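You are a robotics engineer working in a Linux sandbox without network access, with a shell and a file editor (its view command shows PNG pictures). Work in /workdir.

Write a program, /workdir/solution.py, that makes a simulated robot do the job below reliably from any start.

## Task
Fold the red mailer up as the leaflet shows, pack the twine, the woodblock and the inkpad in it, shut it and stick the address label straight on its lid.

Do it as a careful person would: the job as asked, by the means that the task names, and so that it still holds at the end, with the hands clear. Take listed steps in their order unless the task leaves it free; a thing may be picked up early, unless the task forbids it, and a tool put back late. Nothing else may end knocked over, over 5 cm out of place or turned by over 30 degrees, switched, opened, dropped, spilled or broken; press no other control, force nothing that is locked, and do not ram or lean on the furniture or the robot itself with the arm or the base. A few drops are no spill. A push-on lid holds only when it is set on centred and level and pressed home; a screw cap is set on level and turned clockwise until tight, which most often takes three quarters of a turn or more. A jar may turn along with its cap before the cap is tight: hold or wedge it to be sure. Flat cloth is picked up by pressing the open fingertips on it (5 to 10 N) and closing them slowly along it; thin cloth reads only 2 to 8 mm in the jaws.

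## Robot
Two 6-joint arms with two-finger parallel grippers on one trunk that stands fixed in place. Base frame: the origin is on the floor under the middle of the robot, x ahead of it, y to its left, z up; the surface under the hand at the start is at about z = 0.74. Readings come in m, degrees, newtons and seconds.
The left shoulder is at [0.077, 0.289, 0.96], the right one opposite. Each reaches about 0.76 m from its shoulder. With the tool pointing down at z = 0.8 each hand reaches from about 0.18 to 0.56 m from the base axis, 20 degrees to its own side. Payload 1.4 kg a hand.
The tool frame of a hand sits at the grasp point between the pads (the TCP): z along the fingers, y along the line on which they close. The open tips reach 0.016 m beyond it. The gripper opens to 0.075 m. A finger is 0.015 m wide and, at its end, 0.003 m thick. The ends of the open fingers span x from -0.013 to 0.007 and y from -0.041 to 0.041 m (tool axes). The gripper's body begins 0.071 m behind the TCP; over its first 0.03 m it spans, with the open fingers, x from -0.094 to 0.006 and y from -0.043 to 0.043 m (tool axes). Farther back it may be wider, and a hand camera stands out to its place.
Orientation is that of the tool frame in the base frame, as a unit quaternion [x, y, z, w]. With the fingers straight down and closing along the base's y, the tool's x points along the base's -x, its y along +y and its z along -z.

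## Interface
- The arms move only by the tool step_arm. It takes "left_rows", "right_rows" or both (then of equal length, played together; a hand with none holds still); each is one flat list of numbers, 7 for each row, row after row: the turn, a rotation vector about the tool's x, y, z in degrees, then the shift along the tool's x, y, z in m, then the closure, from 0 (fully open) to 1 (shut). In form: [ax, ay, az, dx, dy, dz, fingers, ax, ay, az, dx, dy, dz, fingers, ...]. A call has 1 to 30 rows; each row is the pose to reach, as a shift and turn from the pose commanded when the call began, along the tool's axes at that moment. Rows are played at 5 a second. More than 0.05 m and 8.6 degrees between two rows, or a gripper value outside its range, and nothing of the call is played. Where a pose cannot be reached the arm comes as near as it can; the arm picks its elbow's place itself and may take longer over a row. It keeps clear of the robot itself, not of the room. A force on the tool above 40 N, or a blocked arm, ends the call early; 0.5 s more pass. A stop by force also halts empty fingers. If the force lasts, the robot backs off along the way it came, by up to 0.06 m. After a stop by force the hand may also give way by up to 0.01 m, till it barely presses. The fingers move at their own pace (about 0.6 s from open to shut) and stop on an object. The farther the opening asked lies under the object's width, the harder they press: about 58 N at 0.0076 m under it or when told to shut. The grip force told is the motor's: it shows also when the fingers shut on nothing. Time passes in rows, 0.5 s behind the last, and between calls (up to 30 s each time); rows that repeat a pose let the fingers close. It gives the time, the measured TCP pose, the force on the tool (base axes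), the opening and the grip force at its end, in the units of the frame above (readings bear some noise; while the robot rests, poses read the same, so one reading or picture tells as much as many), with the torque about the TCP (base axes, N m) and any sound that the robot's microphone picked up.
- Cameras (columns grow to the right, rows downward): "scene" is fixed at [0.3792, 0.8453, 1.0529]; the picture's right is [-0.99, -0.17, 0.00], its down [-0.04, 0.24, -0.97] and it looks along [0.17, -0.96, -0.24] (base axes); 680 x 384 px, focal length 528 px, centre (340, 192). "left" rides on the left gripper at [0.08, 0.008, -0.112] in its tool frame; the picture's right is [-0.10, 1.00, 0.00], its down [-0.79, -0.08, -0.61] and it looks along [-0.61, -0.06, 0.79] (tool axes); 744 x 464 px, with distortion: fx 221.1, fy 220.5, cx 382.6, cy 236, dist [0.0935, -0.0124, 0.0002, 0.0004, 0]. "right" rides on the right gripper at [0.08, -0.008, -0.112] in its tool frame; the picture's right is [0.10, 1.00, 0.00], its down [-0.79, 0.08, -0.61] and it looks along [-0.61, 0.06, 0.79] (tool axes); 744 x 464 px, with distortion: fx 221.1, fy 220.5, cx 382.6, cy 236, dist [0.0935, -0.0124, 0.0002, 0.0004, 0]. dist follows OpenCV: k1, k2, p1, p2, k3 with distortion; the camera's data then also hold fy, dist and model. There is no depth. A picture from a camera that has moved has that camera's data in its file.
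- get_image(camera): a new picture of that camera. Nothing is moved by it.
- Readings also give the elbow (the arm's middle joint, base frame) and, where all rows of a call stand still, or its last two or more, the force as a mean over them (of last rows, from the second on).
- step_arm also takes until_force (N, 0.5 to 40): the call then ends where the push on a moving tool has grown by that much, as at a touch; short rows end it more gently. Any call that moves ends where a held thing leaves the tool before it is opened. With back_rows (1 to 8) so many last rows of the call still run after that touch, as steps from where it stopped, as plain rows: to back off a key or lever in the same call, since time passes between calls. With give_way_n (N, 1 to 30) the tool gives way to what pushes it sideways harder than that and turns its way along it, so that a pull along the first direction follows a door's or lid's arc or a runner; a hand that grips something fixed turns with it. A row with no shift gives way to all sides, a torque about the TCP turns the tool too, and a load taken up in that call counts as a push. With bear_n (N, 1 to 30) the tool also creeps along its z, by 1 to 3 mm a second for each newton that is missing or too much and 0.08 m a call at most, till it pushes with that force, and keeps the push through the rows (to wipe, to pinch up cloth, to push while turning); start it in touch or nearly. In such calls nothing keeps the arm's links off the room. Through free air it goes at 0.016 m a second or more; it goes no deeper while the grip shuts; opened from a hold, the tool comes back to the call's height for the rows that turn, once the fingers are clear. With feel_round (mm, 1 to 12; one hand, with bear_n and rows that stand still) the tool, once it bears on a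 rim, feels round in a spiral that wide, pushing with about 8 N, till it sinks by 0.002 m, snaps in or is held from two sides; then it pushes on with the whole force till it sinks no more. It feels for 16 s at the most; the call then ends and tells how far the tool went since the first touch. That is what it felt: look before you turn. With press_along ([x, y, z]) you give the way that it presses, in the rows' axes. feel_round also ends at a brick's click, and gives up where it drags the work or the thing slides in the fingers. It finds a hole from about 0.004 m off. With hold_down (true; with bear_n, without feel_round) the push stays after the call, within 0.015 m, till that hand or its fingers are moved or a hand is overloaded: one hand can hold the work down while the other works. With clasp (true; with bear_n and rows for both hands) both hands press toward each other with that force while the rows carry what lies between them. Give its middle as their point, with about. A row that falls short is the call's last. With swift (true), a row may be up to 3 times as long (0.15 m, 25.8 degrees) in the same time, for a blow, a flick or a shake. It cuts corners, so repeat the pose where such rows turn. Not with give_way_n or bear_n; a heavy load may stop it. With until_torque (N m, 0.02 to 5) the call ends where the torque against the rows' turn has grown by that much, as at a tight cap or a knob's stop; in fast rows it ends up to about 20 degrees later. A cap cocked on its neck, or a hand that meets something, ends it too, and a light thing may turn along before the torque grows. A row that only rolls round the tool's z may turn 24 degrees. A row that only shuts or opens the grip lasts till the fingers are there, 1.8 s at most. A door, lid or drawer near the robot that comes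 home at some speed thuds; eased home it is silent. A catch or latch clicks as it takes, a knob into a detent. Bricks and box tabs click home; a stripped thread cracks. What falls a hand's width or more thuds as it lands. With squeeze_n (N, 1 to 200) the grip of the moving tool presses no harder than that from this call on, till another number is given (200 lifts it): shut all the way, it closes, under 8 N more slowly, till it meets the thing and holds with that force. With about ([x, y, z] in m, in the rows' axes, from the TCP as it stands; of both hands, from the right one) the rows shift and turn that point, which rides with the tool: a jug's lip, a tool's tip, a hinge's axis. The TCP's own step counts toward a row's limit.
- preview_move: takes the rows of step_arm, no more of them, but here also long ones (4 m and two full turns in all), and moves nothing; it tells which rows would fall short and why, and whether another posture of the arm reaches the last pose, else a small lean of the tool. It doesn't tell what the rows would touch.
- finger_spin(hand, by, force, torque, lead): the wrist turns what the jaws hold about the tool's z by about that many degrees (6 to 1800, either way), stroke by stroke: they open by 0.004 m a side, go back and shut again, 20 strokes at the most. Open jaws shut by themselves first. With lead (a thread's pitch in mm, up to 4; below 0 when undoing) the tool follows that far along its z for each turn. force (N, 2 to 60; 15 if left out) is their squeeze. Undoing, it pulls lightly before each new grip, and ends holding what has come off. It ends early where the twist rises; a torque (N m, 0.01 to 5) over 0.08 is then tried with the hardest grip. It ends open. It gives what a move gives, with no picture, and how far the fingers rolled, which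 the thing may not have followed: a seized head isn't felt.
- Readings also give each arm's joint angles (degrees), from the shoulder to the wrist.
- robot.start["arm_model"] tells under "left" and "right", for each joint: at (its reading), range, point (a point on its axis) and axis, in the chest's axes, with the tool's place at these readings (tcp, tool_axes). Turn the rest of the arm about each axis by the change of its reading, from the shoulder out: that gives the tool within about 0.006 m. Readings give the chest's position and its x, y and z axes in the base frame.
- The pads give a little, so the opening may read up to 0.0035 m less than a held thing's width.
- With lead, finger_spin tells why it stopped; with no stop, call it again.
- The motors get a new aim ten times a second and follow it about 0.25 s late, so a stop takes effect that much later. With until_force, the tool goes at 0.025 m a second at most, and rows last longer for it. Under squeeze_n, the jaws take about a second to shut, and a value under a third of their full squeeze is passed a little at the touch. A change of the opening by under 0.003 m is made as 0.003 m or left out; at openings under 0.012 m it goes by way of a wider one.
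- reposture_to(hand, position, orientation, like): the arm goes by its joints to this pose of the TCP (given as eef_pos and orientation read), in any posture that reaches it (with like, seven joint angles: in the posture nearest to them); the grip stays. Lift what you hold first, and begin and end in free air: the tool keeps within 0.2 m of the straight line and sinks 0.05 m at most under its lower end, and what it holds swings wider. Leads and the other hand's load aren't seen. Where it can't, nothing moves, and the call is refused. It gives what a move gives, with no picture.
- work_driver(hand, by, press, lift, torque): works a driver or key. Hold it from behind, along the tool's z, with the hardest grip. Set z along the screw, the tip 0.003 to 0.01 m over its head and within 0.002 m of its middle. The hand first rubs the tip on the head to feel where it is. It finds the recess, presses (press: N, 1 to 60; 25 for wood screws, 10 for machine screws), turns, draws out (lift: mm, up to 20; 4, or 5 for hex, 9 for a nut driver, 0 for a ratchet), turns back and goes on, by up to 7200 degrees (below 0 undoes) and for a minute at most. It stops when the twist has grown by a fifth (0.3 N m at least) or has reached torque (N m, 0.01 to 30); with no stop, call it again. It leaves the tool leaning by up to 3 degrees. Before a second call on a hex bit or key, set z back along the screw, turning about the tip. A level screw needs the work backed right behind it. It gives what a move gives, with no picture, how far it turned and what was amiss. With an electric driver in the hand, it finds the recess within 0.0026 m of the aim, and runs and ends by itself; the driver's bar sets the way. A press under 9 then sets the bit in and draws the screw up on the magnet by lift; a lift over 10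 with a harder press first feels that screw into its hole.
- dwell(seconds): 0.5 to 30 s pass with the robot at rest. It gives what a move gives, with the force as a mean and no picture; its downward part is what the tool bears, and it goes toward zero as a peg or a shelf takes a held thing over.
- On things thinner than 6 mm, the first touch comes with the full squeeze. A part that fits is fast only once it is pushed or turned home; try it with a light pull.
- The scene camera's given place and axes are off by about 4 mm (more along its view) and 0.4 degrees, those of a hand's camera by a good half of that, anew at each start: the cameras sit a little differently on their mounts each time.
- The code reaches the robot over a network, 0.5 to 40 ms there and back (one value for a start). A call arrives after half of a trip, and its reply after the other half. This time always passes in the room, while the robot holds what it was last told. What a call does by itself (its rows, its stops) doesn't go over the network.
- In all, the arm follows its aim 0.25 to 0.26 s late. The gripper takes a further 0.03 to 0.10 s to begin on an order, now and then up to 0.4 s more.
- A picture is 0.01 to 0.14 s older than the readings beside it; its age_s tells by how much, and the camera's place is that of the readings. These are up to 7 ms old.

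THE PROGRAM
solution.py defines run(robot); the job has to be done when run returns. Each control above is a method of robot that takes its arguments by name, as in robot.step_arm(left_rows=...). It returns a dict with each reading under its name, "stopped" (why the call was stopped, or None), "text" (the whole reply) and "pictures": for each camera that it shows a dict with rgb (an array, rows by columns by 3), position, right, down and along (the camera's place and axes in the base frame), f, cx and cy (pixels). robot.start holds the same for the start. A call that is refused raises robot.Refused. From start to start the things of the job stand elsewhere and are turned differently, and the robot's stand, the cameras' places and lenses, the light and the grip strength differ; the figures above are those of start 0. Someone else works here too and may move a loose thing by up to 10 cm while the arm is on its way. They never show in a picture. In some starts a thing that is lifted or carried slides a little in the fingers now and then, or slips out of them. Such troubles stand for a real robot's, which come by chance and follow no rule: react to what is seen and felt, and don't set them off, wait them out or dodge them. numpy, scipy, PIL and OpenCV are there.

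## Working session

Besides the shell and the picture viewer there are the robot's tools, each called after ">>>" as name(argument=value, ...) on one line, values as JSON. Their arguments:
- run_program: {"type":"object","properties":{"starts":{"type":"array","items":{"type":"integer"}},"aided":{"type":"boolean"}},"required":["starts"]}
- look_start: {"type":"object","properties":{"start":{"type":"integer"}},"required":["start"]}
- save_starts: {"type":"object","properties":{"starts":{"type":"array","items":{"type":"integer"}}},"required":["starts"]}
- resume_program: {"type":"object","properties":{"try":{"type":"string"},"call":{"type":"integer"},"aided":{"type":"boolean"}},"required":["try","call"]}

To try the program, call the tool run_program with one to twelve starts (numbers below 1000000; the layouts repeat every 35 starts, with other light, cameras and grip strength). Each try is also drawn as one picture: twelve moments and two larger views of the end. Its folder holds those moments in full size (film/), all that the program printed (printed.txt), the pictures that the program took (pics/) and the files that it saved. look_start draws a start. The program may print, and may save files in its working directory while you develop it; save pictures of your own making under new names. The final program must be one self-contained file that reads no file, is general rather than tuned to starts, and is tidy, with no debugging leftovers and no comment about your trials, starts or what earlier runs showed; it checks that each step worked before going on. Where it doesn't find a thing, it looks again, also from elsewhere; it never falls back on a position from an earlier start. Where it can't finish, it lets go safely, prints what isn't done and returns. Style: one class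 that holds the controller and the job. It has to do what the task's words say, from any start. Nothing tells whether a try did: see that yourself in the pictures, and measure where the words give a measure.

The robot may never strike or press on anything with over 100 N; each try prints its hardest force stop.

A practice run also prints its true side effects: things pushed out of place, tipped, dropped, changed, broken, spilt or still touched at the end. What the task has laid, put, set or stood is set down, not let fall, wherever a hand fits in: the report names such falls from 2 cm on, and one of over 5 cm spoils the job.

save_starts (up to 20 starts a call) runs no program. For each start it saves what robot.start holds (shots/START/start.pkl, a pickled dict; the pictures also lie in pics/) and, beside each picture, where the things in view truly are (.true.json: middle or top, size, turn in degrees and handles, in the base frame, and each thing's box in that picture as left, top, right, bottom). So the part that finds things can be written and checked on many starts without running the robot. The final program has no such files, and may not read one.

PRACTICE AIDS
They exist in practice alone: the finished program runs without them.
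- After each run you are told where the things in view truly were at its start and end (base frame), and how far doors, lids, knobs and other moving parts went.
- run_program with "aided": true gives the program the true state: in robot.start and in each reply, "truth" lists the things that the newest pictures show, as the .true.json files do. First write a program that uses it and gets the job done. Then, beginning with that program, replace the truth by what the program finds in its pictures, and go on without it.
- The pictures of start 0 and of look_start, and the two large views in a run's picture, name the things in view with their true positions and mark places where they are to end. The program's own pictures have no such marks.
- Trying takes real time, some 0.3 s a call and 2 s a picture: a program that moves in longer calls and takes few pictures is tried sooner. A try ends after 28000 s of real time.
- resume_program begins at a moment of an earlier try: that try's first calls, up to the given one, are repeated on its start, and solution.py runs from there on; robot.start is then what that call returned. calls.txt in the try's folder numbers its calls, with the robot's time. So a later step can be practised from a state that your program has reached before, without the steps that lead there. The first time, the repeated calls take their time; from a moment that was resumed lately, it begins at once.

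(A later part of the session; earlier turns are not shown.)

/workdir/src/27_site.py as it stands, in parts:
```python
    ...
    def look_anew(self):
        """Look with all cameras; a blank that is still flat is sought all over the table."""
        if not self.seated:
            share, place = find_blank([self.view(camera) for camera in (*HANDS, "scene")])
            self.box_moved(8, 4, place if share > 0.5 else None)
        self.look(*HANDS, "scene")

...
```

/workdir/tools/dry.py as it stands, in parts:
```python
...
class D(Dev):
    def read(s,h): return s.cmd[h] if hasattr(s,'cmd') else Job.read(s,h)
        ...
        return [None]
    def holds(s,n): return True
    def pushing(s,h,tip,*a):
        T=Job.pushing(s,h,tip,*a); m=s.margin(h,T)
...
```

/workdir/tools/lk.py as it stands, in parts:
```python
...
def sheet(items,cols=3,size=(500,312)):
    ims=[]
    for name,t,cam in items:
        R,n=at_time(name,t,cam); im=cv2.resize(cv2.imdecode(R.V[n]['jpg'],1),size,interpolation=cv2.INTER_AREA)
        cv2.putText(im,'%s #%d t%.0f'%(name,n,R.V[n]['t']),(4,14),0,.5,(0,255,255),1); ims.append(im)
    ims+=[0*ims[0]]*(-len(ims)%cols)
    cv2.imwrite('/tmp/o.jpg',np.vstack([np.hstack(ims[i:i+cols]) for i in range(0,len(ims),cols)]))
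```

```bash
cd /workdir; cat src/30_fold.py; cat tools/ed.py tools/sum.sh tools/last.sh tools/from.sh tools/drysome.sh tools/dryall.sh; cat build.py; sed -n 1,60p tools/lk.py
```

```text
    # ------------------------------------------------------------------ folding

    def pry(self, hand, edge, side, lean, span):
        """Bend a flat flap up far enough for a finger to get under it.

        The outer finger slides along the table against the flap's edge, the inner one then bears on the card behind
        the crease, a span away, and the hand rolls over it. side is 1 if the card lies toward the lid from the edge."""
        rim = self.at([*edge, -1.5])
        into = side * rim[:3, 1]

        def station(finger, spot, gap, roll, push=0.0, bear=0.0):
            """The inner (1) or outer (-1) finger is at a spot."""
            tip = pose(spot, rim[:3, :3] @ rot("x", side * roll) @ rot("y", -lean)) @ pose([0, -finger * side * gap / 2, 0])
            return self.pushing(hand, tip, push * into - bear * UP, spot)

        spot = rim[:3, 3] - 0.009 * into
        self.go(hand, station(-1, spot + 0.015 * UP, span, -8), span)
        self.move(hand, station(-1, spot, span, -8, 0, 3), None, station(-1, rim[:3, 3], span, -7, 7, 3), None, speed=0.05)
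        self.say('landed', hands=[hand])  # dev
        spot = np.array([*apply(self.tip(hand), [0, side * span / 2, 0])[:2], TABLE + CARD])
        self.move(hand, station(1, spot, span, -3, 8, 6), station(1, spot, span, -2, 9, 18), None, (None, span - 0.004), None)
        self.say('closed', hands=[hand])  # dev
        for roll in (7, 14, 21, 28):
            width = self.now[f"{hand}_finger_gap"] - 0.001
            spot[:2] = apply(self.tip(hand), [0, side * width / 2, 0])[:2]
            self.move(hand, (station(1, spot, width, roll, 9, 18), width - 0.003), speed=0.04)
            self.say('roll', hands=[hand])  # dev
        self.wait(2)
        self.move(hand, (station(1, spot - 0.002 * UP, OPEN, roll), OPEN), None, station(1, spot + 0.02 * UP, OPEN, 16))
        self.say('pried', hands=[hand])  # dev

    def behind(self, wall, x, angle, radius, tilt, off=3):
        """Fingertips behind the front (-1) or back (1) wall when it stands at an angle."""
        c, s = cos_sin(angle)
        return self.at([x, wall * (56.5 + radius * c + off * s), radius * s - off * c], 0, 0, -wall * tilt)

    def recheck(self, *scan, mm=3):
        """Look again with both hands' cameras, as the mailer may have shifted."""
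        self.box_moved(mm, mm / 2)
        self.look(scan=scan)

    def hold_down(self, hand, *station):
        """Bear on the card hard enough for the other hand to work on it."""
        self.go(hand, raised(self.at(*station), 0.03))
        self.recheck()
        self.press(hand, self.at(*station), 22)
        self.recheck(mm=1.5)

    def slip_under(self, hand, x, edge, tilt, height):
        """Pass the lower of the open fingers under an edge that is raised to a height. Gives that finger's offset."""
        way, z = np.sign(edge), np.clip(height / 2, 3, 7)
        lower = pose([0, -0.014 * way, 0])
        outside, near, inside = (self.at([x, edge + far * way, z], 0, 0, -way * tilt) @ lower for far in (18, 6, -11))
        self.move(hand, (raised(outside, 0.002), 0.028), near, speed=0.05)
        self.say('near', hands=[hand])  # dev
        self.move(hand, self.ahead(hand, near), self.ahead(hand, inside), speed=0.05)
        self.say('under', hands=[hand])  # dev
        return lower

    def wall_stroke(self, wall, angles):
        """Stations for the hand that pushes the front (-1) or back (1) wall through some angles."""
        return [self.pushing(LEFT if wall > 0 else RIGHT,
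                             self.behind(wall, 22, angle, 46, np.interp(angle, (80, 150), (44, 36))),
                             np.interp(angle, (50, 140, 160), (2, 9, 16)) * self.way([0, *cos_sin(90 + wall * angle)]))
                for angle in angles]

    def push_wall(self, hand, wall):
        """Push a wall that is partly up past square, while the other hand bears on the base, and stay behind it."""
        self.move(hand, (self.at([22, 104 * wall, 12], 0, 0, -44 * wall), 0), self.at([22, 84 * wall, 15], 0, 0, -44 * wall),
                  *self.wall_stroke(wall, (85, 108, 130)), None, None, speed=0.09)
        self.say('held', hands=HANDS)  # dev
        self.move(hand, self.behind(wall, 22, 100, 47, 42), self.behind(wall, 22, 35, 55, 44), speed=0.12)
        self.lift(OTHER[hand])
        name = "back" if wall > 0 else "front"
        self.expect(name, 65, 4)
        self.recheck((name, 10, 95), *[("lid", -30, 25)] * (wall > 0), mm=5)

    def raise_front(self):
        """Pry the front wall off the table, get a finger under it and fold it up."""
        for _ in range(6):
            if self.angles()["front"] < 6.5:
                self.go(RIGHT, self.at([30, -100, 60], 0, 0, 15), OPEN)
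                self.hold_down(LEFT, [20, 135, 2], 0, 0, -30)
                self.pry(RIGHT, (30, -114), 1, 12, 0.068)
                self.lift(LEFT)
            self.go(RIGHT, self.at([22, -132, 30], 0, 0, 45), 0.028)
            self.recheck(("front", 0, 40))
            if self.angles()["front"] < 6.5:
                continue
            self.hold_down(LEFT, [22, 25, 2], 0, 0, -25)
            lower = self.slip_under(RIGHT, 22, -114, 45, 57 * cos_sin(self.angles()["front"])[1])
            self.move(RIGHT, *[self.pushing(RIGHT, self.behind(-1, 22, angle, 43, 45, 2) @ lower,
                                            self.way([0, *(2 + angle / 16) * cos_sin(90 - angle)]))
                               for angle in (22, 45, 60, 78)], None, None, speed=0.07)
            self.say('lifted', hands=[RIGHT])  # dev
            self.move(RIGHT, self.behind(-1, 22, 45, 53, 45) @ lower, self.at([22, -128, 20], 0, 0, 45) @ lower,
                      (self.at([22, -128, 14], 0, 0, 44), 0), speed=0.1)
            self.expect("front", 30, 4)
            self.recheck(("front", 0, 60))
            if self.angles()["front"] > 16:
                self.push_wall(RIGHT, -1)
                if self.angles()["front"] > 50:
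                    return
            else:
                self.expect("front", 6, 2)
                self.lift(LEFT)
        raise Trouble("the front wall would not come up")

    def lift_lid(self):
        """Take the lid by its loosened tuck flap and draw it upright, and the back wall with it."""
        lower = self.slip_under(LEFT, 0, 274, 48, 51 * cos_sin(self.angles()["tuck"])[1])
        self.move(LEFT, self.behind(1, 0, 10, 201, 48) @ lower, self.behind(1, 0, 22, 199, 48) @ lower, speed=0.1)
        self.move(LEFT, (self.behind(1, 0, 23, 199, 48), 0), None, None, speed=0.04)
        self.say('grip', hands=[LEFT])  # dev
        if self.now["left_finger_gap"] < 0.001:
            return
        radius = norm(1000 * apply(inv(self.box()), self.tip(LEFT)[:3, 3]) - [0, 56.5, 0])
        self.move(LEFT, *[self.pushing(LEFT, self.behind(1, 0, angle, radius, tilt) @ pose(R=rot("y", (45 - angle) / 3.5)),
                                       self.way([0, *4 * cos_sin(angle)]))
                          for angle, tilt in ((45, 40), (65, 28), (85, 18), (98, 10))], None, None, speed=0.1)
        self.say('up', hands=HANDS)  # dev
        self.move(LEFT, self.tip(LEFT), (None, 0.04), None, self.behind(1, 0, 70, radius, 30),
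                  self.behind(1, 0, 45, radius + 40, 40), speed=0.12)
        for crease, angle in (("back", 44), ("lid", 3), ("tuck", 0)):
            self.expect(crease, angle, 4)
        self.recheck(("back", 5, 65), ("lid", -5, 30))

    def raise_back(self):
        for _ in range(6):
            if self.angles()["back"] < 8:
                self.go(LEFT, self.at([0, 245, 60]), OPEN)
            self.hold_down(RIGHT, [10, -14, 2], 0, 0, 16)
            if self.angles()["back"] < 8:
                if self.angles()["tuck"] < 12:
                    self.pry(LEFT, (-35, 275), -1, 0, 0.063)
                self.go(LEFT, self.at([0, 286, 36], 0, 0, -48), 0.028)
                self.recheck(("tuck", 0, 30))
                if self.angles()["tuck"] > 6:
                    self.lift_lid()
            if self.angles()["back"] < 8:
                self.lift(RIGHT)
                continue
            self.move(LEFT, (self.behind(1, 22, np.clip(self.angles()["back"] - 20, 3, 25), 225, 45), 0))
            self.push_wall(LEFT, 1)
            if self.angles()["back"] > 50:
                return
        raise Trouble("the back wall would not come up")

    def square_walls(self):
        """Push both walls toward each other, far past square, so that they spring back to square."""
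        walls = {"back": (LEFT, 1), "front": (RIGHT, -1)}
        most = dict.fromkeys(walls, 162)
        for _ in range(4):
            self.go(RIGHT, self.behind(-1, 22, 40, 60, 44))
            self.recheck()
            self.play({hand: [self.behind(wall, 22, self.angles()[name] - 12, 46, 44)] for name, (hand, wall) in walls.items()})
            self.play({hand: self.wall_stroke(wall, (85, 105, 125, 140, most[name])) for name, (hand, wall) in walls.items()},
                      speed=0.05)
            self.wait(4)
            self.say('held', hands=HANDS)  # dev
            self.play({hand: [self.behind(wall, 22, *station) for station in ((135, 47, 36), (105, 50, 40), (50, 80, 44))]
                       for hand, wall in walls.values()}, speed=0.1)
            for name in walls:
                self.expect(name, 88, 4)
                for side in HANDS:
                    self.expect(f"{side} {name} ear", -15, 8)
            self.expect("lid", -15, 5)
            self.recheck(("back", 40, 105), ("front", 40, 105), ("lid", -35, 25), mm=5)
            if min(self.angles()[name] for name in walls) > 83.5:
                return
            for name in walls:
                most[name] += np.clip(87 - self.angles()[name], -5, 7)
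        if min(self.angles()[name] for name in walls) < 80:
            raise Trouble("the walls would not stay up")

    def grip_card(self, hand, where, gap, back):
        """Close the fingers on a panel. where: gives the fingertips' pose from the present estimate."""
        for _ in range(3):
            self.go(hand, where() @ pose([0, 0, -back]), gap)
            self.recheck()
            self.move(hand, where() @ pose([0, 0, -0.8 * back]), where(), speed=0.1)
            self.fingers(hand, 0)
            self.say('grip', hands=[hand])  # dev
            if self.now[f"{hand}_finger_gap"] > 0.001:
                return
            self.let_go(hand, gap, back)
        raise Trouble(f"the {hand} hand could not get hold of the mailer")

    def grip_front(self, hand):
        def where():
            c, s = cos_sin(self.angles()["front"])
            return self.at([-50, -56.5 - 35 * c, 25 * s], 0, 27, -2)

        self.grip_card(hand, where, 0.034, 0.052)

    def shift(self, hand, site, held):
        """Slide the mailer to a site by a panel that a hand holds at a given pose."""
        if not self.lies_at(self.sites[site]):
            first, last = self.box(), placed(self.sites[site], TABLE + CARD / 2)
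            self.move(hand, *[blend(first, last, t) @ inv(first) @ held for t in np.linspace(0, 1, 9)], None, speed=0.1)
            self.box_moved(6, 4, self.sites[site])

    def stand_by(self, hand):
        """Put a hand where its camera sees its side of the mailer."""
        self.go(hand, self.at([150, -20, 110], 135, 25, 15))

    def fold_ear(self, hand, wall):
        """Sweep an ear in, far past square so that it springs back to square."""
        name, way = f"{hand} {wall} ear", 1 if wall == "back" else -1
        for further in (0, 3, 6, 6):
            stations = [self.pushing(hand, self.at([x, y + way * further * (angle > 150), z], *turn),
                                     self.way([*-cos_sin(way * (90 - angle)), 0]) * (1 + angle / 80))
                        for angle, (x, y, z), *turn in EAR_STROKES[wall]]
            self.go(hand, stations[0])
            self.move(hand, *stations, speed=0.07)
            self.wait(2)
            self.say('ear', hands=[hand])  # dev
            self.move(hand, *stations[-2:1:-1], stations[2] @ pose([0, 0, -0.04]), speed=0.12)
            self.expect(name, 90, 8)
            self.stand_by(hand)
            self.recheck((name, -40, 120), (wall, 60, 100), mm=4)
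            if self.angles()[name] > 84:
                return
        if self.angles()[name] < 70:
            raise Trouble(f"the {name} would not stay in")

    def straighten_back(self, hand):
        """Draw the back wall, which gives way while its ear is folded, upright again by that ear."""
        def on_ear(angle, ear):
            wall = panel_frames(self.box(), {"back": angle})["back"] @ pose([0, 0.0565, 0], rot("x", -90))
            return self.at([*[85, 0] + 36 * cos_sin(-ear), 24], 90, 36, 0, wall)

        self.grip_card(hand, lambda: on_ear(self.angles()["back"], self.angles()[f"{hand} back ear"]), 0.036, 0.05)
        self.move(hand, on_ear(88, 92), self.pushing(hand, on_ear(94, 92), -3 * UP), None, speed=0.04)
        self.say('upright', hands=[hand])  # dev
        self.move(hand, (None, 0.03), None, self.tip(hand) @ pose([0, 0, -0.06]), speed=0.12)
        self.expect("back", 87, 2)
        self.say('free')  # dev

    def roll_side(self, hand):
        """Raise a side wall and roll it over the ears."""
        holder = OTHER[hand]

        def station(x, z, gap, tilt, y=0.0, lean=30.0):
            """The tip of the finger that is nearer the middle of the box is at x, z."""
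            return self.at([x, y, z], 90, lean, tilt) @ pose([0, -self.mirror * gap / 2000, 0]), gap / 1000

        def behind(centre, radius, angle):
            return np.add(centre, radius * cos_sin(angle) + 3 * cos_sin(angle - 90))

        self.go(hand, *station(228, 14, 0, 45, -25, 10))
        level, edge = self.aim(holder), self.at([-88, 0, 0])[:3, 3]
        self.move(holder, pose(edge, rot(self.way([0, 1, 0]), -8 * self.mirror)) @ pose(-edge) @ self.tip(holder), None)
        self.say('tipped')  # dev
        self.move(hand, station(222, 8, 0, 45, -25, 10), station(198, 8, 0, 45, -25, 10),
                  station(*behind((88, 0), 108, 18), 0, 45, -25, 10), speed=0.1)
        self.move(holder, level, None)
        self.say('under', hands=[hand])  # dev
        self.move(hand, *[station(*behind((88, 0), 106, angle), gap, tilt, y, lean) for angle, gap, tilt, y, lean in
                          ((35, 0, 45, -25, 15), (55, 10, 45, -20, 25), (75, 30, 40, -10, 30), (90, 45, 35, 0, 30))], speed=0.1)
        self.move(hand, *[station(*behind((88, 58), 49, angle), gap, tilt) for angle, gap, tilt in
                          ((112, 50, 30), (135, 54, 25), (158, 56, 20), (180, 56, 14))], speed=0.08)
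        self.say('r180', hands=[hand])  # dev
        for angle, tilt in ((195, 7), (210, 1), (228, -1), (246, -1)):
            x, z = behind((81.5, 58), 43, angle)
            self.move(hand, station(x, z, 90 - x, tilt), speed=0.05)
        self.say('r246', hands=[hand])  # dev
        for part in ("outer", "top", "inner", "front ear", "back ear"):
            self.expect(f"{hand} {part}", 90, 1)

    def seat(self, hand):
        """Squeeze a rolled wall lightly and stroke it down, so that its tabs drop into their slots. True at a click."""
        self.move(hand, (self.at([85, 0, 18], 90, 30), 0.0075), None, None, speed=0.04)
        heard = self.now["text"]
        self.say('squeezed', hands=[hand])  # dev
        self.move(hand, self.at([85, 0, 6], 90, 30), None, speed=0.04)
        self.say('stroked', hands=[hand])  # dev
        return "click" in heard + self.now["text"]

    def hold_side(self, hand):
        hold = self.at([85, 0, 22], 90, 30)
        self.move(hand, (None, 0.014), None, hold, speed=0.06)
        self.fingers(hand, 0)
        self.move(hand, self.pushing(hand, hold, -8 * UP), None)

    def fold_side(self, hand, hold):
        """Fold the ears of one side and roll its wall over them. hold: the other hand's station, mirrored likewise."""
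        holder, self.mirror = OTHER[hand], -SIDE[hand]
        self.park(hand)
        self.shift(holder, hand, raised(self.at(*hold), 0.002))
        self.move(holder, self.pushing(holder, self.at(*hold), -9 * UP), None)
        self.stand_by(hand)
        self.recheck(mm=6)
        for wall in ("back", "front"):
            self.fold_ear(hand, wall)
        if not self.seated:
            self.straighten_back(hand)
        self.roll_side(hand)
        seated = self.seat(hand)
        self.hold_side(hand)
        self.say('holding', hands=[hand])  # dev
        if not 0.006 < self.now[f"{hand}_finger_gap"] < 0.0095:
            raise Trouble(f"the {hand} wall would not roll in")
        return seated

    def fold_right(self):
        self.park(RIGHT)
        self.grip_front(LEFT)
        self.seated = {RIGHT: self.fold_side(RIGHT, ([-50, -56.5, 23], 0, 27))}

    def fold_left(self):
        self.let_go(LEFT, 0.03)
        seated = self.seated
        seated[LEFT] = self.fold_side(LEFT, ([-85, 0, 22], 90, 30))
        for hand, self.mirror in ((RIGHT, 1), (LEFT, -1)) * 3:
            if not seated[hand]:
                self.move(hand, (self.at([85, 0, 20], 90, 30), 0.014), None)
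                seated[hand] = self.seat(hand)
                self.hold_side(hand)
        self.note('seated', seated)  # dev
        self.mirror = 1
        self.let_go(LEFT, 0.025, 0.07)
        self.park(LEFT)
        self.shift(RIGHT, "lid", self.at([85, 0, 24], 90, 30))
        self.let_go(RIGHT, 0.025, 0.07)
        self.look(*HANDS, "scene")
def sub(p,*pairs):
    p='/workdir/src/'+p+'.py'; s=open(p).read()
    for a,b in pairs:
        assert a in s,(p,a); s=s.replace(a,b)
    open(p,'w').write(s)
def span(p,a,b,new):
    p='/workdir/src/'+p+'.py'; s=open(p).read(); i=s.index(a); k=s.index(b,i) if b else len(s)
    open(p,'w').write(s[:i]+new+s[k:])
#!/bin/bash
# sum.sh [tail] [run no]: stage times, force stops and the tail of each log of a batch
cd /workdir; N=${2:-$(ls -d runs/* | sort | tail -1 | cut -c6-8)}
for R in runs/$N*; do echo "## $R $(grep ===== $R/log.txt | awk '{printf "%s%s ",$3,$1}')"; (head -n -${1:-6} $R/log.txt | grep -E "!!.*(stopped|thud)|lost|REACH" | cut -c1-110; tail -n ${1:-6} $R/log.txt) | sed 's/  */ /g; s/\[ /[/g; s/<[a-z_<]*//' | cut -c1-230; done
#!/bin/bash
cd /workdir; N=$(ls -d runs/* | sort | tail -1 | cut -c6-8); for R in runs/$N*; do echo "## $R"; tail -n ${1:-70} $R/log.txt | sed 's/  */ /g; s/\[ /[/g; s/<[a-z_<]*//' | cut -c1-260; done
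#!/bin/bash
# from.sh stage [run glob] : logs from a stage on
cd /workdir; N=${2:-$(ls -d runs/* | sort | tail -1 | cut -c6-8)*}
for R in runs/$N; do echo "## $R"; if grep -q "===== $1 " $R/log.txt; then sed -n "/===== $1 /,\$p" $R/log.txt; else tail -n 14 $R/log.txt; fi | sed 's/  */ /g; s/\[ /[/g; s/<[a-z_<]*//' | cut -c1-260; done
# drysome.sh "layouts a" "layouts b"
cd /workdir; (python3 tools/dry.py 1 99 $1 > /tmp/d1.txt 2>&1 &  python3 tools/dry.py 1 99 $2 > /tmp/d2.txt 2>&1; wait); cat /tmp/d1.txt /tmp/d2.txt | sed 's/  */ /g; s/np.float64//; s/\[[0-9]*\] //; s/array//; s/\(\.[0-9][0-9][0-9]\)[0-9]*/\1/g' | tr '\n' ' ' | sed 's/## layout/\n/g' | cut -c1-420
cd /workdir; (python3 tools/dry.py 1 99 $(seq 0 17) > /tmp/d1.txt 2>&1 &  python3 tools/dry.py 1 99 $(seq 18 34) > /tmp/d2.txt 2>&1; wait); cat /tmp/d1.txt /tmp/d2.txt | sed 's/  */ /g; s/np.float64//; s/\[[0-9]*\] //; s/array//; s/\(\.[0-9][0-9][0-9]\)[0-9]*/\1/g' | tr '\n' ' ' | sed 's/## layout/\n/g' | cut -c1-420
#!/usr/bin/env python3
"""build.py exp/x.py [checkpoint.pkl ...]  -> dev solution.py ;  build.py final -> final solution.py"""
import sys,glob,pickle,base64,os,zlib
final=sys.argv[1]=='final'
fs=[f for f in sorted(glob.glob('/workdir/src/*.py')) if not os.path.basename(f).startswith('8' if final else '9')]
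s=''.join(open(f).read() for f in fs)
if final: s=''.join(l for l in s.splitlines(True) if not l.rstrip().endswith('# dev'))
else:
    cks=[pickle.load(open(f,'rb')) for f in sys.argv[2:]]
    s+='\nSAVED=%r\n'%base64.b64encode(zlib.compress(pickle.dumps(cks)))+open(sys.argv[1]).read()
    for f,(t,_) in zip(sys.argv[2:],cks):
        L=[l.split() for l in open(os.path.dirname(f)+'/calls.txt')]
        print('resume',os.path.dirname(f),[l[0] for l in L if len(l)>3 and l[3]=='dwell' and abs(float(l[1])-t)<.16])
compile(s,'s','exec'); open('/workdir/solution.py','w').write(s)
"""from tools.lk import * ; R=Run('051_start25'); R.show([44,60])"""
import glob,sys,pickle,numpy as np,os
src=''.join(open(f).read() for f in sorted(glob.glob('/workdir/src/*.py')) if os.path.basename(f)[0]!='9')
exec(src,globals()); sys.stdout=_out
class _R: start=pickle.load(open('/workdir/shots/25/start.pkl','rb'))
class Run:
    loaded=()
    def __init__(s,name):
        s.dir=glob.glob('/workdir/runs/%s'%name)[0]; V,L=pickle.load(open(s.dir+'/looks.pkl','rb'))[:2]
        s.V={v['n']:v for v in V}; s.L={l['n'][0]:l for l in L}; s.j=Job(_R())
    def view(s,n,x=None):
        v=dict(s.V[n]); v['rgb']=cv2.imdecode(v['jpg'],1)[:,:,::-1].astype(np.float32)
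        if x is not None: v['pose']=s.j.camera_pose(v,x)
        v['robot']=robot_mask(v['rgb']); v['slack']=np.full(6,.01) if v['camera']=='scene' else SLACK+.1*abs(v['lag'])
        v['straight']=straighten(v); return v
    def pics(s,n,x=None,sc=1):
        l=s.L[n]; x=l['x'] if x is None else x
        return [draw_model(s.view(k,x),panel_frames(s.j.box(x),s.j.angles(x)),sc) for k in l['n'][:2]]
    def show(s,ns,out='/tmp/o.jpg'):
        cv2.imwrite(out,np.vstack([np.hstack(s.pics(n)) for n in ns]))
    def redo(s,n):
        l=s.L[n]; j=s.j; j.x,j.cov=l['x0'].copy(),l['cov0'].copy(); V={s.V[k]['camera']:s.view(k,j.x) for k in l['n']}
        j.view=lambda c:V[c]; j.look(*V,scan=l['scan']); return j
    def err(s,n,x):
        m=s.L[n]['T']['red mailer']; return (place_of(s.j.box(x))-[*m['centre'][:2],m['yaw']])*[1000,1000,1]
    def true(s,n): T=s.L[n]['T']; return {k:T['red mailer '+t]['now'] for k,t in TRUE_NAME.items() if 'red mailer '+t in T}
def at_time(name,t,cam):
    R=Run(name); n=min((k for k,v in R.V.items() if v['camera']==cam),key=lambda k:abs(R.V[k]['t']-t)); return R,n
def sheet(items,cols=3,size=(500,312)):
    ims=[]
    for name,t,cam in items:
        R,n=at_time(name,t,cam); im=cv2.resize(cv2.imdecode(R.V[n]['jpg'],1),size,interpolation=cv2.INTER_AREA)
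        cv2.putText(im,'%s #%d t%.0f'%(name,n,R.V[n]['t']),(4,14),0,.5,(0,255,255),1); ims.append(im)
    ims+=[0*ims[0]]*(-len(ims)%cols)
    cv2.imwrite('/tmp/o.jpg',np.vstack([np.hstack(ims[i:i+cols]) for i in range(0,len(ims),cols)]))
```

```bash
cd /workdir; ls /tmp/all.pkl; python3 - <<'E'
import re
s=open('tools/dry.py').read()
s=s.replace("    def holds(s,n): return True","    def holds(s,n): return True\n    def look_anew(s): pass")
open('tools/dry.py','w').write(s)
E
bash tools/from.sh 10 066_start4; bash tools/from.sh 11 066_start3;  bash tools/from.sh 11 066_start20
```

```text
/tmp/all.pkl
## runs/066_start4
[550] ===== 10 fold the wings real 842
[563] grip: lid -10 |box [435 -3 -104 0] |r [54 81 124] F[-1 3 1] g2.2/53
[572] look#118 fold_wing err [-1 -3 0] Lwing 24/0
[576] folded: lid 6 Lwing 143 |box [424 -4 -105 1] |l [-59 46 126] F[-4 2 -0] g31.9/1 |r [52 44 125] F[6 -3 4] g2.2/53
[578] pinch: Lwing 172 |l [-57 47 126] F[-0 -4 0] g4.5/53
[582] look#120 fold_wing err [-1 -3 -0] Rwing -6/-28
[586] folded: Rwing 136 |box [432 -6 -102 0] |l [-55 50 125] F[-4 4 3] g4.2/53 |r [57 45 131] F[2 -4 1] g32.5/0
[588] pinch: lid 5 Rwing 172 |r [55 49 130] F[2 2 3] g5.0/53
[596] look#122 fold_wings err [-1 -4 -0] Rwing 105/102
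[599] lowered: back 91 lid 53 Rwing 102 |box [433 -12 -99 1] |l [-57 -1 95] F[-1 1 5] g4.2/53
[605] ===== 11 shut the lid real 924
[605] grip [-57 -2 68] [-2 2 1]
[611] over: lid 55 tuck 116 |box [444 -10 -94 1] |l [-58 1 93] F[0 6 3] g4.2/53 |r [1 -30 86] F[3 -7 -0] g0.0/41
[613] tuck: tuck 110 |l [-59 2 93] F[1 2 -0] g4.2/53 |r [1 -34 85] F[5 -4 2] g0.0/41
[614] lower: lid 63 tuck 107 |l [-59 -2 84] F[0 2 4] g4.2/53 |r [-2 -39 70] F[-0 -2 3] g0.0/40
[614] lower: lid 69 tuck 103 |l [-60 -4 77] F[0 3 3] g4.2/53 |r [-1 -41 61] F[0 -1 1] g0.0/41
[615] lower: lid 74 tuck 101 |l [-59 -5 71] F[0 1 3] g4.2/53 |r [-1 -42 53] F[0 -1 1] g0.0/40
[616] off: 
[625] out: lid 68 tuck 103 Lwing 153 |box [428 44 -91 0] 
[634] pressed: lid 80 tuck 97 Ltop 83 Linner 96 Lwing 172 |box [431 48 -92 2] |r [18 -35 69] F[5 -2 25] g0.0/41
[636] look#128 tuck_in err [-0 -3 -0] lid 71/72 tuck 90/102 Lwing 98/149
[636] EXC Trouble('the lid would not stay shut') ['experiment: def experiment(j): j.chain()', 'tuck_in: raise Trouble("the lid would not stay shut")']
[636] END real 972: front 89 lid 72 tuck 102 Lfe 90 Louter 90 Ltop 83 Linner 96 Lwing 149 Router 90 Rtop 81 Rinner 98 Rwing 102 |box [429 44 -93 1] 
 rel twi [20 22 14] 21 t1 woo [-33 -2 15] -91 t1 ink [24 -31 13] -92 t1 add [439 -160 75] -3 t0
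## runs/066_start3
[645] ===== 11 shut the lid real 1017
[645] grip [-59 -2 69] [-1 2 1]
[650] over: lid 55 tuck 116 |box [442 -25 -96 1] |l [-59 1 93] F[-1 6 2] g4.0/57 |r [1 -29 85] F[3 -8 -0] g0.0/43
[652] tuck: tuck 111 |l [-60 2 93] F[1 2 1] g4.0/57 |r [0 -34 84] F[2 -5 2] g0.0/44
[653] lower: lid 64 tuck 109 |l [-60 -2 84] F[0 5 -2] g4.0/57 |r [-1 -37 70] F[-1 -1 2] g0.0/44
[654] lower: lid 70 tuck 103 |l [-61 -4 77] F[0 2 3] g4.0/58 |r [-2 -41 62] F[1 -1 2] g0.0/44
[655] lower: lid 75 tuck 101 |box [444 -22 -95 0] |l [-61 -5 71] F[1 2 3] g4.0/57 |r [-1 -41 51] F[1 -2 3] g0.0/43
[656] off: back 91 
[665] out: Lwing 103 |box [441 -22 -96 0] 
[674] pressed: lid 91 tuck 88 |r [21 -35 56] F[-0 2 5] g0.0/44
[675] look#128 tuck_in err [-1 -3 -0] lid 89/91
[677] ===== 12 stick the label on real 1060
[687] seen label 0.82 [490 -399] err [1 -2] -1 z815 tilt0
[687] label plan (np.float64(0.024), (0, 180, 0, 45), array([0, -0, -96]))
[696] seen label 0.87 [488 -400] err [-1 -3] 0 z815 tilt0
[699] pinched: |r [368 56 78] F[0 -2 2] g0.0/38
[699] pinch [1 -32 5]
[705] seen label 0.89 [490 -402] err [-1 -3] 0 z815 tilt0
[708] pinched: |r [368 63 84] F[-1 -1 3] g0.1/57
[708] pinch [1 -27 10]
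[721] laid: |r [18 -21 68] F[2 -1 2] g0.1/57
[730] pinned: |box [438 -21 -96 0] |l [19 13 58] F[-2 -6 8] g0.0/44 |r [20 -18 68] F[1 -1 2] g0.1/58
[753] dabbed: 
[757] seen label 0.96 [440 -50] err [-2 -7] -180 z799 tilt2
[769] DONE
[769] END real 1159: front 89 back 91 lid 92 tuck 88 Louter 90 Ltop 80 Linner 99 Lwing 103 Router 90 Rtop 81 Rinner 98 Rwing 102 
 rel twi [19 33 12] 44 t0 woo [-31 -3 12] -92 t0 ink [23 -25 12] 179 t0 add [21 6 59] -1 t2
## runs/066_start20
[625] ===== 11 shut the lid real 925
[625] grip [-58 -2 69] [-1 2 1]
[630] over: lid 56 tuck 116 |box [435 -41 -94 1] |l [-58 2 93] F[-1 7 2] g4.6/55 |r [2 -28 86] F[1 -7 0] g0.0/42
[632] tuck: tuck 113 |l [-59 4 93] F[1 1 -0] g4.6/56 |r [-0 -31 85] F[2 -3 1] g0.0/42
[633] lower: lid 64 tuck 108 |l [-60 -1 84] F[1 -0 0] g4.6/55 |r [0 -36 69] F[-0 -2 1] g0.0/43
[634] lower: lid 69 tuck 104 |l [-60 -3 77] F[-1 2 3] g4.6/55 |r [-2 -40 60] F[-0 -1 1] g0.0/42
[635] lower: lid 74 tuck 102 |l [-60 -4 71] F[-0 2 4] g4.6/55 |r [-3 -40 53] F[-0 -1 1] g0.0/42
[636] off: back 91 
[646] out: Lwing 103 |box [434 -38 -94 0] 
[655] pressed: lid 91 tuck 88 |r [20 -35 57] F[1 1 5] g0.0/42
[657] look#125 tuck_in err [-1 2 0] lid 88/91
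[659] ===== 12 stick the label on real 967
[670] seen label 0.74 [236 -465] err [-1 0] -1 z815 tilt0
[670] label plan (np.float64(-0.004330886323470132), (90, 0, -10, 38), array([0, -0, -94]))
[678] seen label 0.58 [210 -418] err [-26 47] 179 z815 tilt0
[683] seen label 0.78 [236 -463] err [-1 2] -1 z815 tilt0
[689] seen label 0.58 [210 -418] err [-26 47] 179 z815 tilt0
[694] seen label 0.73 [236 -463] err [-1 2] -1 z815 tilt0
[700] seen label 0.58 [210 -417] err [-26 48] 179 z815 tilt0
[705] seen label 0.69 [236 -463] err [-1 2] -1 z815 tilt0
[707] seen label 0.71 [234 -463] err [-3 2] -1 z815 tilt0
[711] seen label 0.49 [370 -370] err [134 96] -126 z815 tilt0
[715] seen label 0.81 [235 -464] err [-2 1] 0 z815 tilt0
[717] seen label 0.69 [237 -462] err [-0 3] -1 z815 tilt0
[722] seen label 0.55 [427 -276] err [190 190] -162 z815 tilt0
[726] seen label 0.68 [256 -472] err [20 -6] 174 z815 tilt0
[729] seen label 0.76 [234 -464] err [-3 1] 0 z815 tilt0
[732] seen label 0.57 [209 -422] err [-28 43] 176 z815 tilt0
[738] seen label 0.76 [236 -464] err [-1 1] 0 z815 tilt0
[738] EXC Trouble('the label would not come off its feeder') ['experiment: def experiment(j): j.chain()', 'stick_label: self.lay_label(grip, self.take_label(grip))', 'take_label: raise Trouble("the label would not come off its feeder")']
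[738] END real 1040: front 89 lid 91 tuck 88 Lfe 90 Louter 90 Ltop 83 Linner 96 Lwing 103 Router 90 Rtop 79 Rinner 100 Rwing 102 
 rel twi [19 22 12] -126 t0 woo [-31 -3 12] 87 t0 ink [22 -28 12] 0 t0 add [440 -167 75] -16 t0
```

```bash
cd /workdir; grep -h -E "pinched:|pinch \[|laid:" runs/0[5-6]*/log.txt | sed 's/  */ /g; s/\[ /[/g' | cut -c1-150 | tail -30; python3 - <<'E'
from tools.lk import *
sheet([('066_start3',696,'right'),('066_start3',705,'right'),('066_start3',712,'right'),('066_start20',670,'right'),('066_start20',678,'right'),('066_start20',683,'right')])
E
```

```text
[700] pinched: |r [417 -120 84] F[0 2 2] g0.4/57
[700] pinch [1 -27 11]
[713] laid: |r [19 -22 69] F[1 0 1] g0.4/57
[774] pinched: |r [241 -35 83] F[-0 2 3] g0.1/54
[774] pinch [-1 -27 9]
[786] laid: |box [432 -67 -100 0] |r [18 -24 68] F[1 0 1] g0.1/54
[818] pinched: lid 53 tuck 59 Rwing -10 |box [447 -5 -65 0] |r [443 -74 84] F[0 -1 5] g0.3/58
[818] pinch [-0 -28 11]
[832] laid: lid 83 Rwing -22 |r [17 -17 77] F[-0 0 4] g0.3/58
[772] pinched: |r [338 -142 86] F[-3 -1 7] g0.3/51
[772] pinch [4 -27 12]
[735] pinched: |r [357 176 84] F[-1 0 1] g0.3/50
[735] pinch [-0 -27 11]
[735] pinched: back 91 Rfe 90 Rbe 90 Router 90 Rtop 83 Rinner 96 Rwing 102 |r [361 176 82] F[0 3 1] g0.3/50
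[735] pinch [0 -28 9]
[747] laid: front 89 lid 91 tuck 88 Louter 90 Ltop 81 Linner 98 Lwing 103 |r [20 -23 67] F[1 -0 0] g0.3/50
[735] pinched: front 89 lid 91 tuck 88 Lfe 90 Louter 90 Ltop 81 Linner 98 Router 90 Rtop 83 Rinner 96 |r [361 176 83] F[-2 6 0] g0.3/50
[735] pinch [-0 -28 10]
[747] laid: back 91 Rfe 90 Rwing 102 |r [19 -23 67] F[0 0 1] g0.3/50
[699] pinched: |r [368 56 78] F[0 -2 2] g0.0/38
[699] pinch [1 -32 5]
[708] pinched: |r [368 63 84] F[-1 -1 3] g0.1/57
[708] pinch [1 -27 10]
[721] laid: |r [18 -21 68] F[2 -1 2] g0.1/57
```

View /tmp/o.jpg

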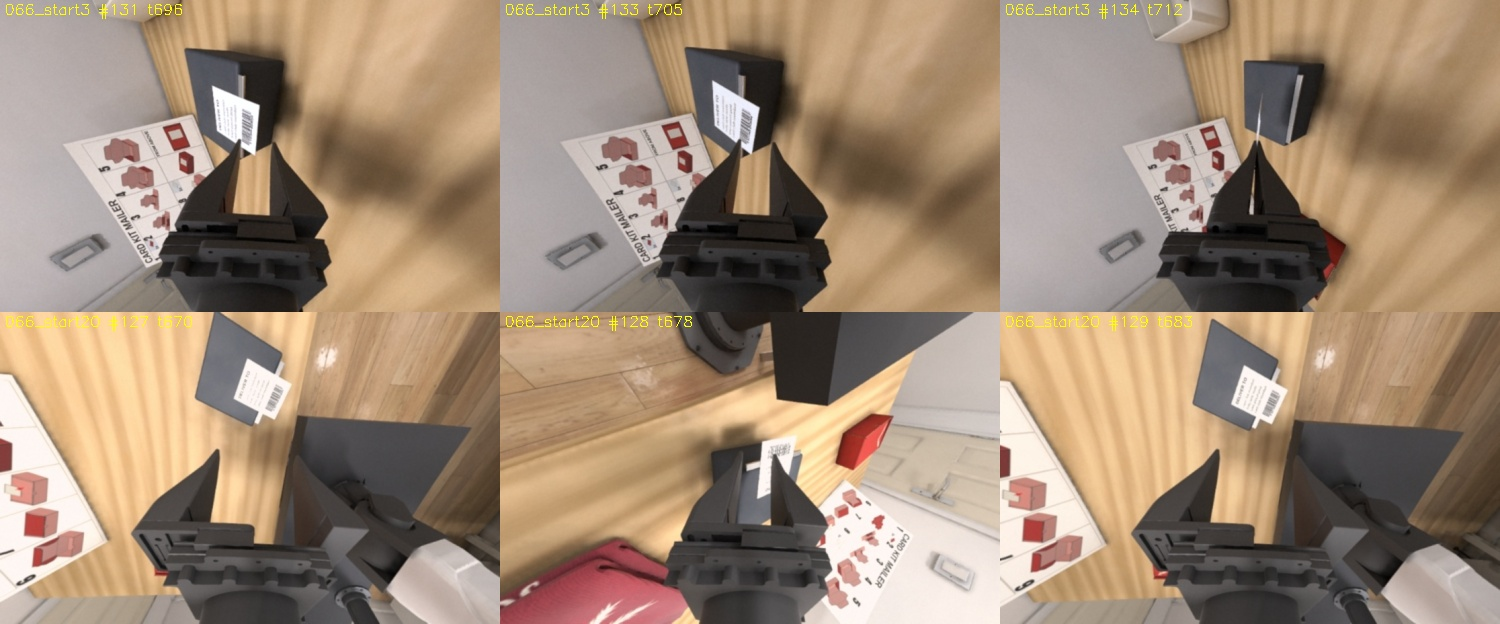

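```bash
cd /workdir; for r in runs/066_start{2,3,4,10,20} runs/059* runs/05[0-8]* runs/06[0-5]*; do a=$(grep -h -E "click|seated" $r/log.txt | sed 's/  */ /g; s/\[ /[/g; s/sound: //' | cut -c1-70 | tr '\n' ';'); [ -n "$a" ] && echo "$r $a"; done | cut -c1-330 | head -24; bash tools/from.sh 5 066_start3 | head -60
```

```text
runs/066_start2  !![436] heard: click, click seat<fold_left<chain<e; !![444] heard: click, click seat<fold_left<chain<e;[448] seated {'right': True, 'left': True};
runs/066_start3  !![456] heard: click, click seat<fold_left<chain<e; !![471] heard: click, click seat<fold_left<chain<e;[475] seated {'right': True, 'left': True};
runs/066_start4  !![355] heard: click, click seat<fold_side<fold_ri; !![430] heard: click, click seat<fold_left<chain<e;[434] seated {'right': True, 'left': True};
runs/066_start10  !![466] heard: click, click seat<fold_left<chain<e; !![481] heard: click, click seat<fold_left<chain<e;[485] seated {'right': True, 'left': True};
runs/066_start20  !![392] heard: click, click seat<fold_side<fold_ri; !![459] heard: click, click seat<fold_side<fold_le;[463] seated {'right': True, 'left': True};
runs/051_start25 [539] seated {'right': False, 'left': False};
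runs/053_start25 [454] EXC Trouble('the right back ear would not stay in') ['fold_right;
runs/053_start3 [456] EXC Trouble('the left back ear would not stay in') ['fold_left: ;
runs/054_start18  !![398] heard: click, click seat<fold_side<fold_ri; !![465] heard: click, click seat<fold_side<fold_le;[469] seated {'right': True, 'left': True};
runs/060_start1  !![508] heard: click, click roll_side<fold_side<fo; !![529] heard: click, click hold_side<fold_left<ch;[566] seated {'right': False, 'left': False};
runs/060_start2  !![432] heard: click, click seat<fold_side<fold_ri; !![501] heard: click, click seat<fold_side<fold_le;[505] seated {'right': True, 'left': True};
runs/060_start5  !![486] heard: click, click seat<fold_side<fold_ri; !![567] heard: click, click seat<fold_left<chain<e;[570] seated {'right': True, 'left': True};
runs/060_start6  !![497] heard: click, click seat<fold_side<fold_ri; !![562] heard: click, click seat<fold_side<fold_le;[567] seated {'right': True, 'left': True};
runs/060_start7  !![412] heard: click, click fold_side<fold_left<ch; !![480] heard: click, click seat<fold_left<chain<e;[498] seated {'right': False, 'left': True};
## runs/066_start3
[292] ===== 5 fold the right side real 465
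[309] grip: front 92 back 87 lid -18 Lfe -22 Lbe -26 Rfe -22 |l [-51 -56 25] F[-0 0 1] g2.2/57
[330] ear: front 90 back 77 Rbe 165 |box [440 50 -80 0] |r [54 51 23] F[2 -2 2] g0.0/40
[335] look#74 fold_ear err [-1 -5 0] back 77/77 Rbe 94/92
[347] ear: Rfe 164 Rbe 92 |r [51 -38 30] F[2 -0 1] g0.0/40
[352] look#76 fold_ear err [-1 -5 0] front 90/90 Rfe 92/91
[359] grip: Rfe 91 Rbe 91 |r [84 28 31] F[2 -3 1] g2.1/57
[360] upright: back 92 |r [83 19 22] F[1 -0 6] g2.1/57
[362] free: back 89 
[368] tipped: Louter 7 |box [440 50 -80 7] 
[370] under: Louter 1 Router 13 Rtop 8 Rinner 8 |box [440 50 -80 0] |r [193 -25 28] F[2 1 -2] g0.0/43
[375] r180: Router 90 Rtop 75 Rinner 12 |r [67 2 57] F[3 -5 2] g55.0/0
[378] r246: Rtop 99 Rinner 54 |r [75 5 25] F[-0 -1 5] g27.0/1
[380] squeezed: Rfe 90 Rtop 72 Rinner 108 |r [83 5 24] F[0 1 9] g8.5/41
[381] stroked: |r [85 5 20] F[3 -8 28] g8.5/40
[385] holding: Rtop 79 Rinner 102 |r [85 -0 20] F[-2 3 7] g8.5/57
[386] ===== 6 fold the left side real 623
[408] ear: Lbe 172 |box [439 -36 -100 0] |l [-52 48 22] F[-1 -2 2] g0.0/42
[414] look#82 fold_ear err [-0 -6 0] back 88/87
[426] ear: front 88 Lfe 165 Lbe 96 |l [-50 -40 29] F[-1 3 1] g0.0/43
[430] look#84 fold_ear err [-0 -6 0] front 88/88 Lfe 93/93
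[435] tipped: |box [439 -37 -100 8] 
[438] under: Louter 13 Ltop 8 Linner 7 |box [440 -36 -100 1] |l [-192 -26 28] F[-0 0 -2] g0.0/42
[442] r180: Lfe 93 Louter 90 Ltop 76 Linner 12 |l [-68 -0 56] F[-3 -3 2] g57.1/0
[446] r246: Lbe 93 Ltop 99 Linner 52 |l [-75 4 25] F[-0 -0 5] g27.9/2
[447] squeezed: Lfe 90 Lbe 90 Ltop 71 Linner 109 |box [441 -39 -100 0] |l [-84 5 24] F[-1 -3 11] g8.5/37
[448] stroked: |l [-85 4 20] F[-4 -12 29] g8.5/38
[453] holding: front 86 Ltop 68 Linner 112 |l [-85 -2 20] F[2 3 5] g8.3/57
[455] squeezed: |r [87 0 19] F[0 -2 3] g8.9/36
 !![456] heard: click, click seat
[456] stroked: |r [88 -0 15] F[3 -11 30] g8.9/36
[462] squeezed: Rtop 81 Rinner 100 |l [-85 -2 19] F[1 2 4] g8.9/22
[463] stroked: Ltop 71 Linner 109 |l [-86 -2 15] F[-3 -9 25] g8.9/22
[470] squeezed: Ltop 75 Linner 106 |l [-85 -0 19] F[1 2 2] g9.0/16
 !![471] heard: click, click seat
[471] stroked: Ltop 80 Linner 100 |l [-86 0 15] F[-2 -7 21] g9.2/17
[475] seated {'right': True, 'left': True}
[488] ===== 7 pack the twine real 786
[495] seen twine 0.88 [290 256] err [0 -3] 0 z749 tilt0
[495] pack twine ease 0.050 280 34
[500] seen twine 0.91 [290 255] err [0 -4] 0 z749 tilt0
[503] gripped: front 89 Linner 99 |box [421 -12 -105 0] |l [-225 -202 4] F[-1 1 -0] g45.4/56
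[504] lifted: |l [-225 -201 37] F[-0 2 -3] g45.4/56
[516] down: |l [20 28 6] F[-2 -2 3] g45.4/55
[520] seen twine 0.86 [446 -43] err [2 -5] 0 z752 tilt0
[520] pack twine ease 0.012 340 45
[523] ===== 8 pack the woodblock real 830
[527] seen woodblock 0.82 [556 252] err [1 -6] 1 z749 tilt0
[527] pack woodblock ease 0.078 180 34
[531] seen woodblock 0.58 [554 253] err [-1 -5] 1 z749 tilt0
[534] gripped: |l [-296 55 4] F[1 1 2] g35.1/56
[535] lifted: |l [-296 54 37] F[1 -0 -2] g35.1/57
[545] down: |box [424 -14 -105 0] |l [-30 -1 6] F[1 -3 5] g35.1/57
[549] seen woodblock 0.80 [449 -46] err [20 -62] 62 z752 tilt0
[549] seen woodblock 0.84 [431 11] err [2 -5] -1 z752 tilt0
[549] pack woodblock ease -0.001 180 34
[552] ===== 9 pack the inkpad real 876
[555] seen inkpad 0.96 [607 149] err [-2 -5] -1 z749 tilt0
[555] pack inkpad ease 0.025 270 20
```

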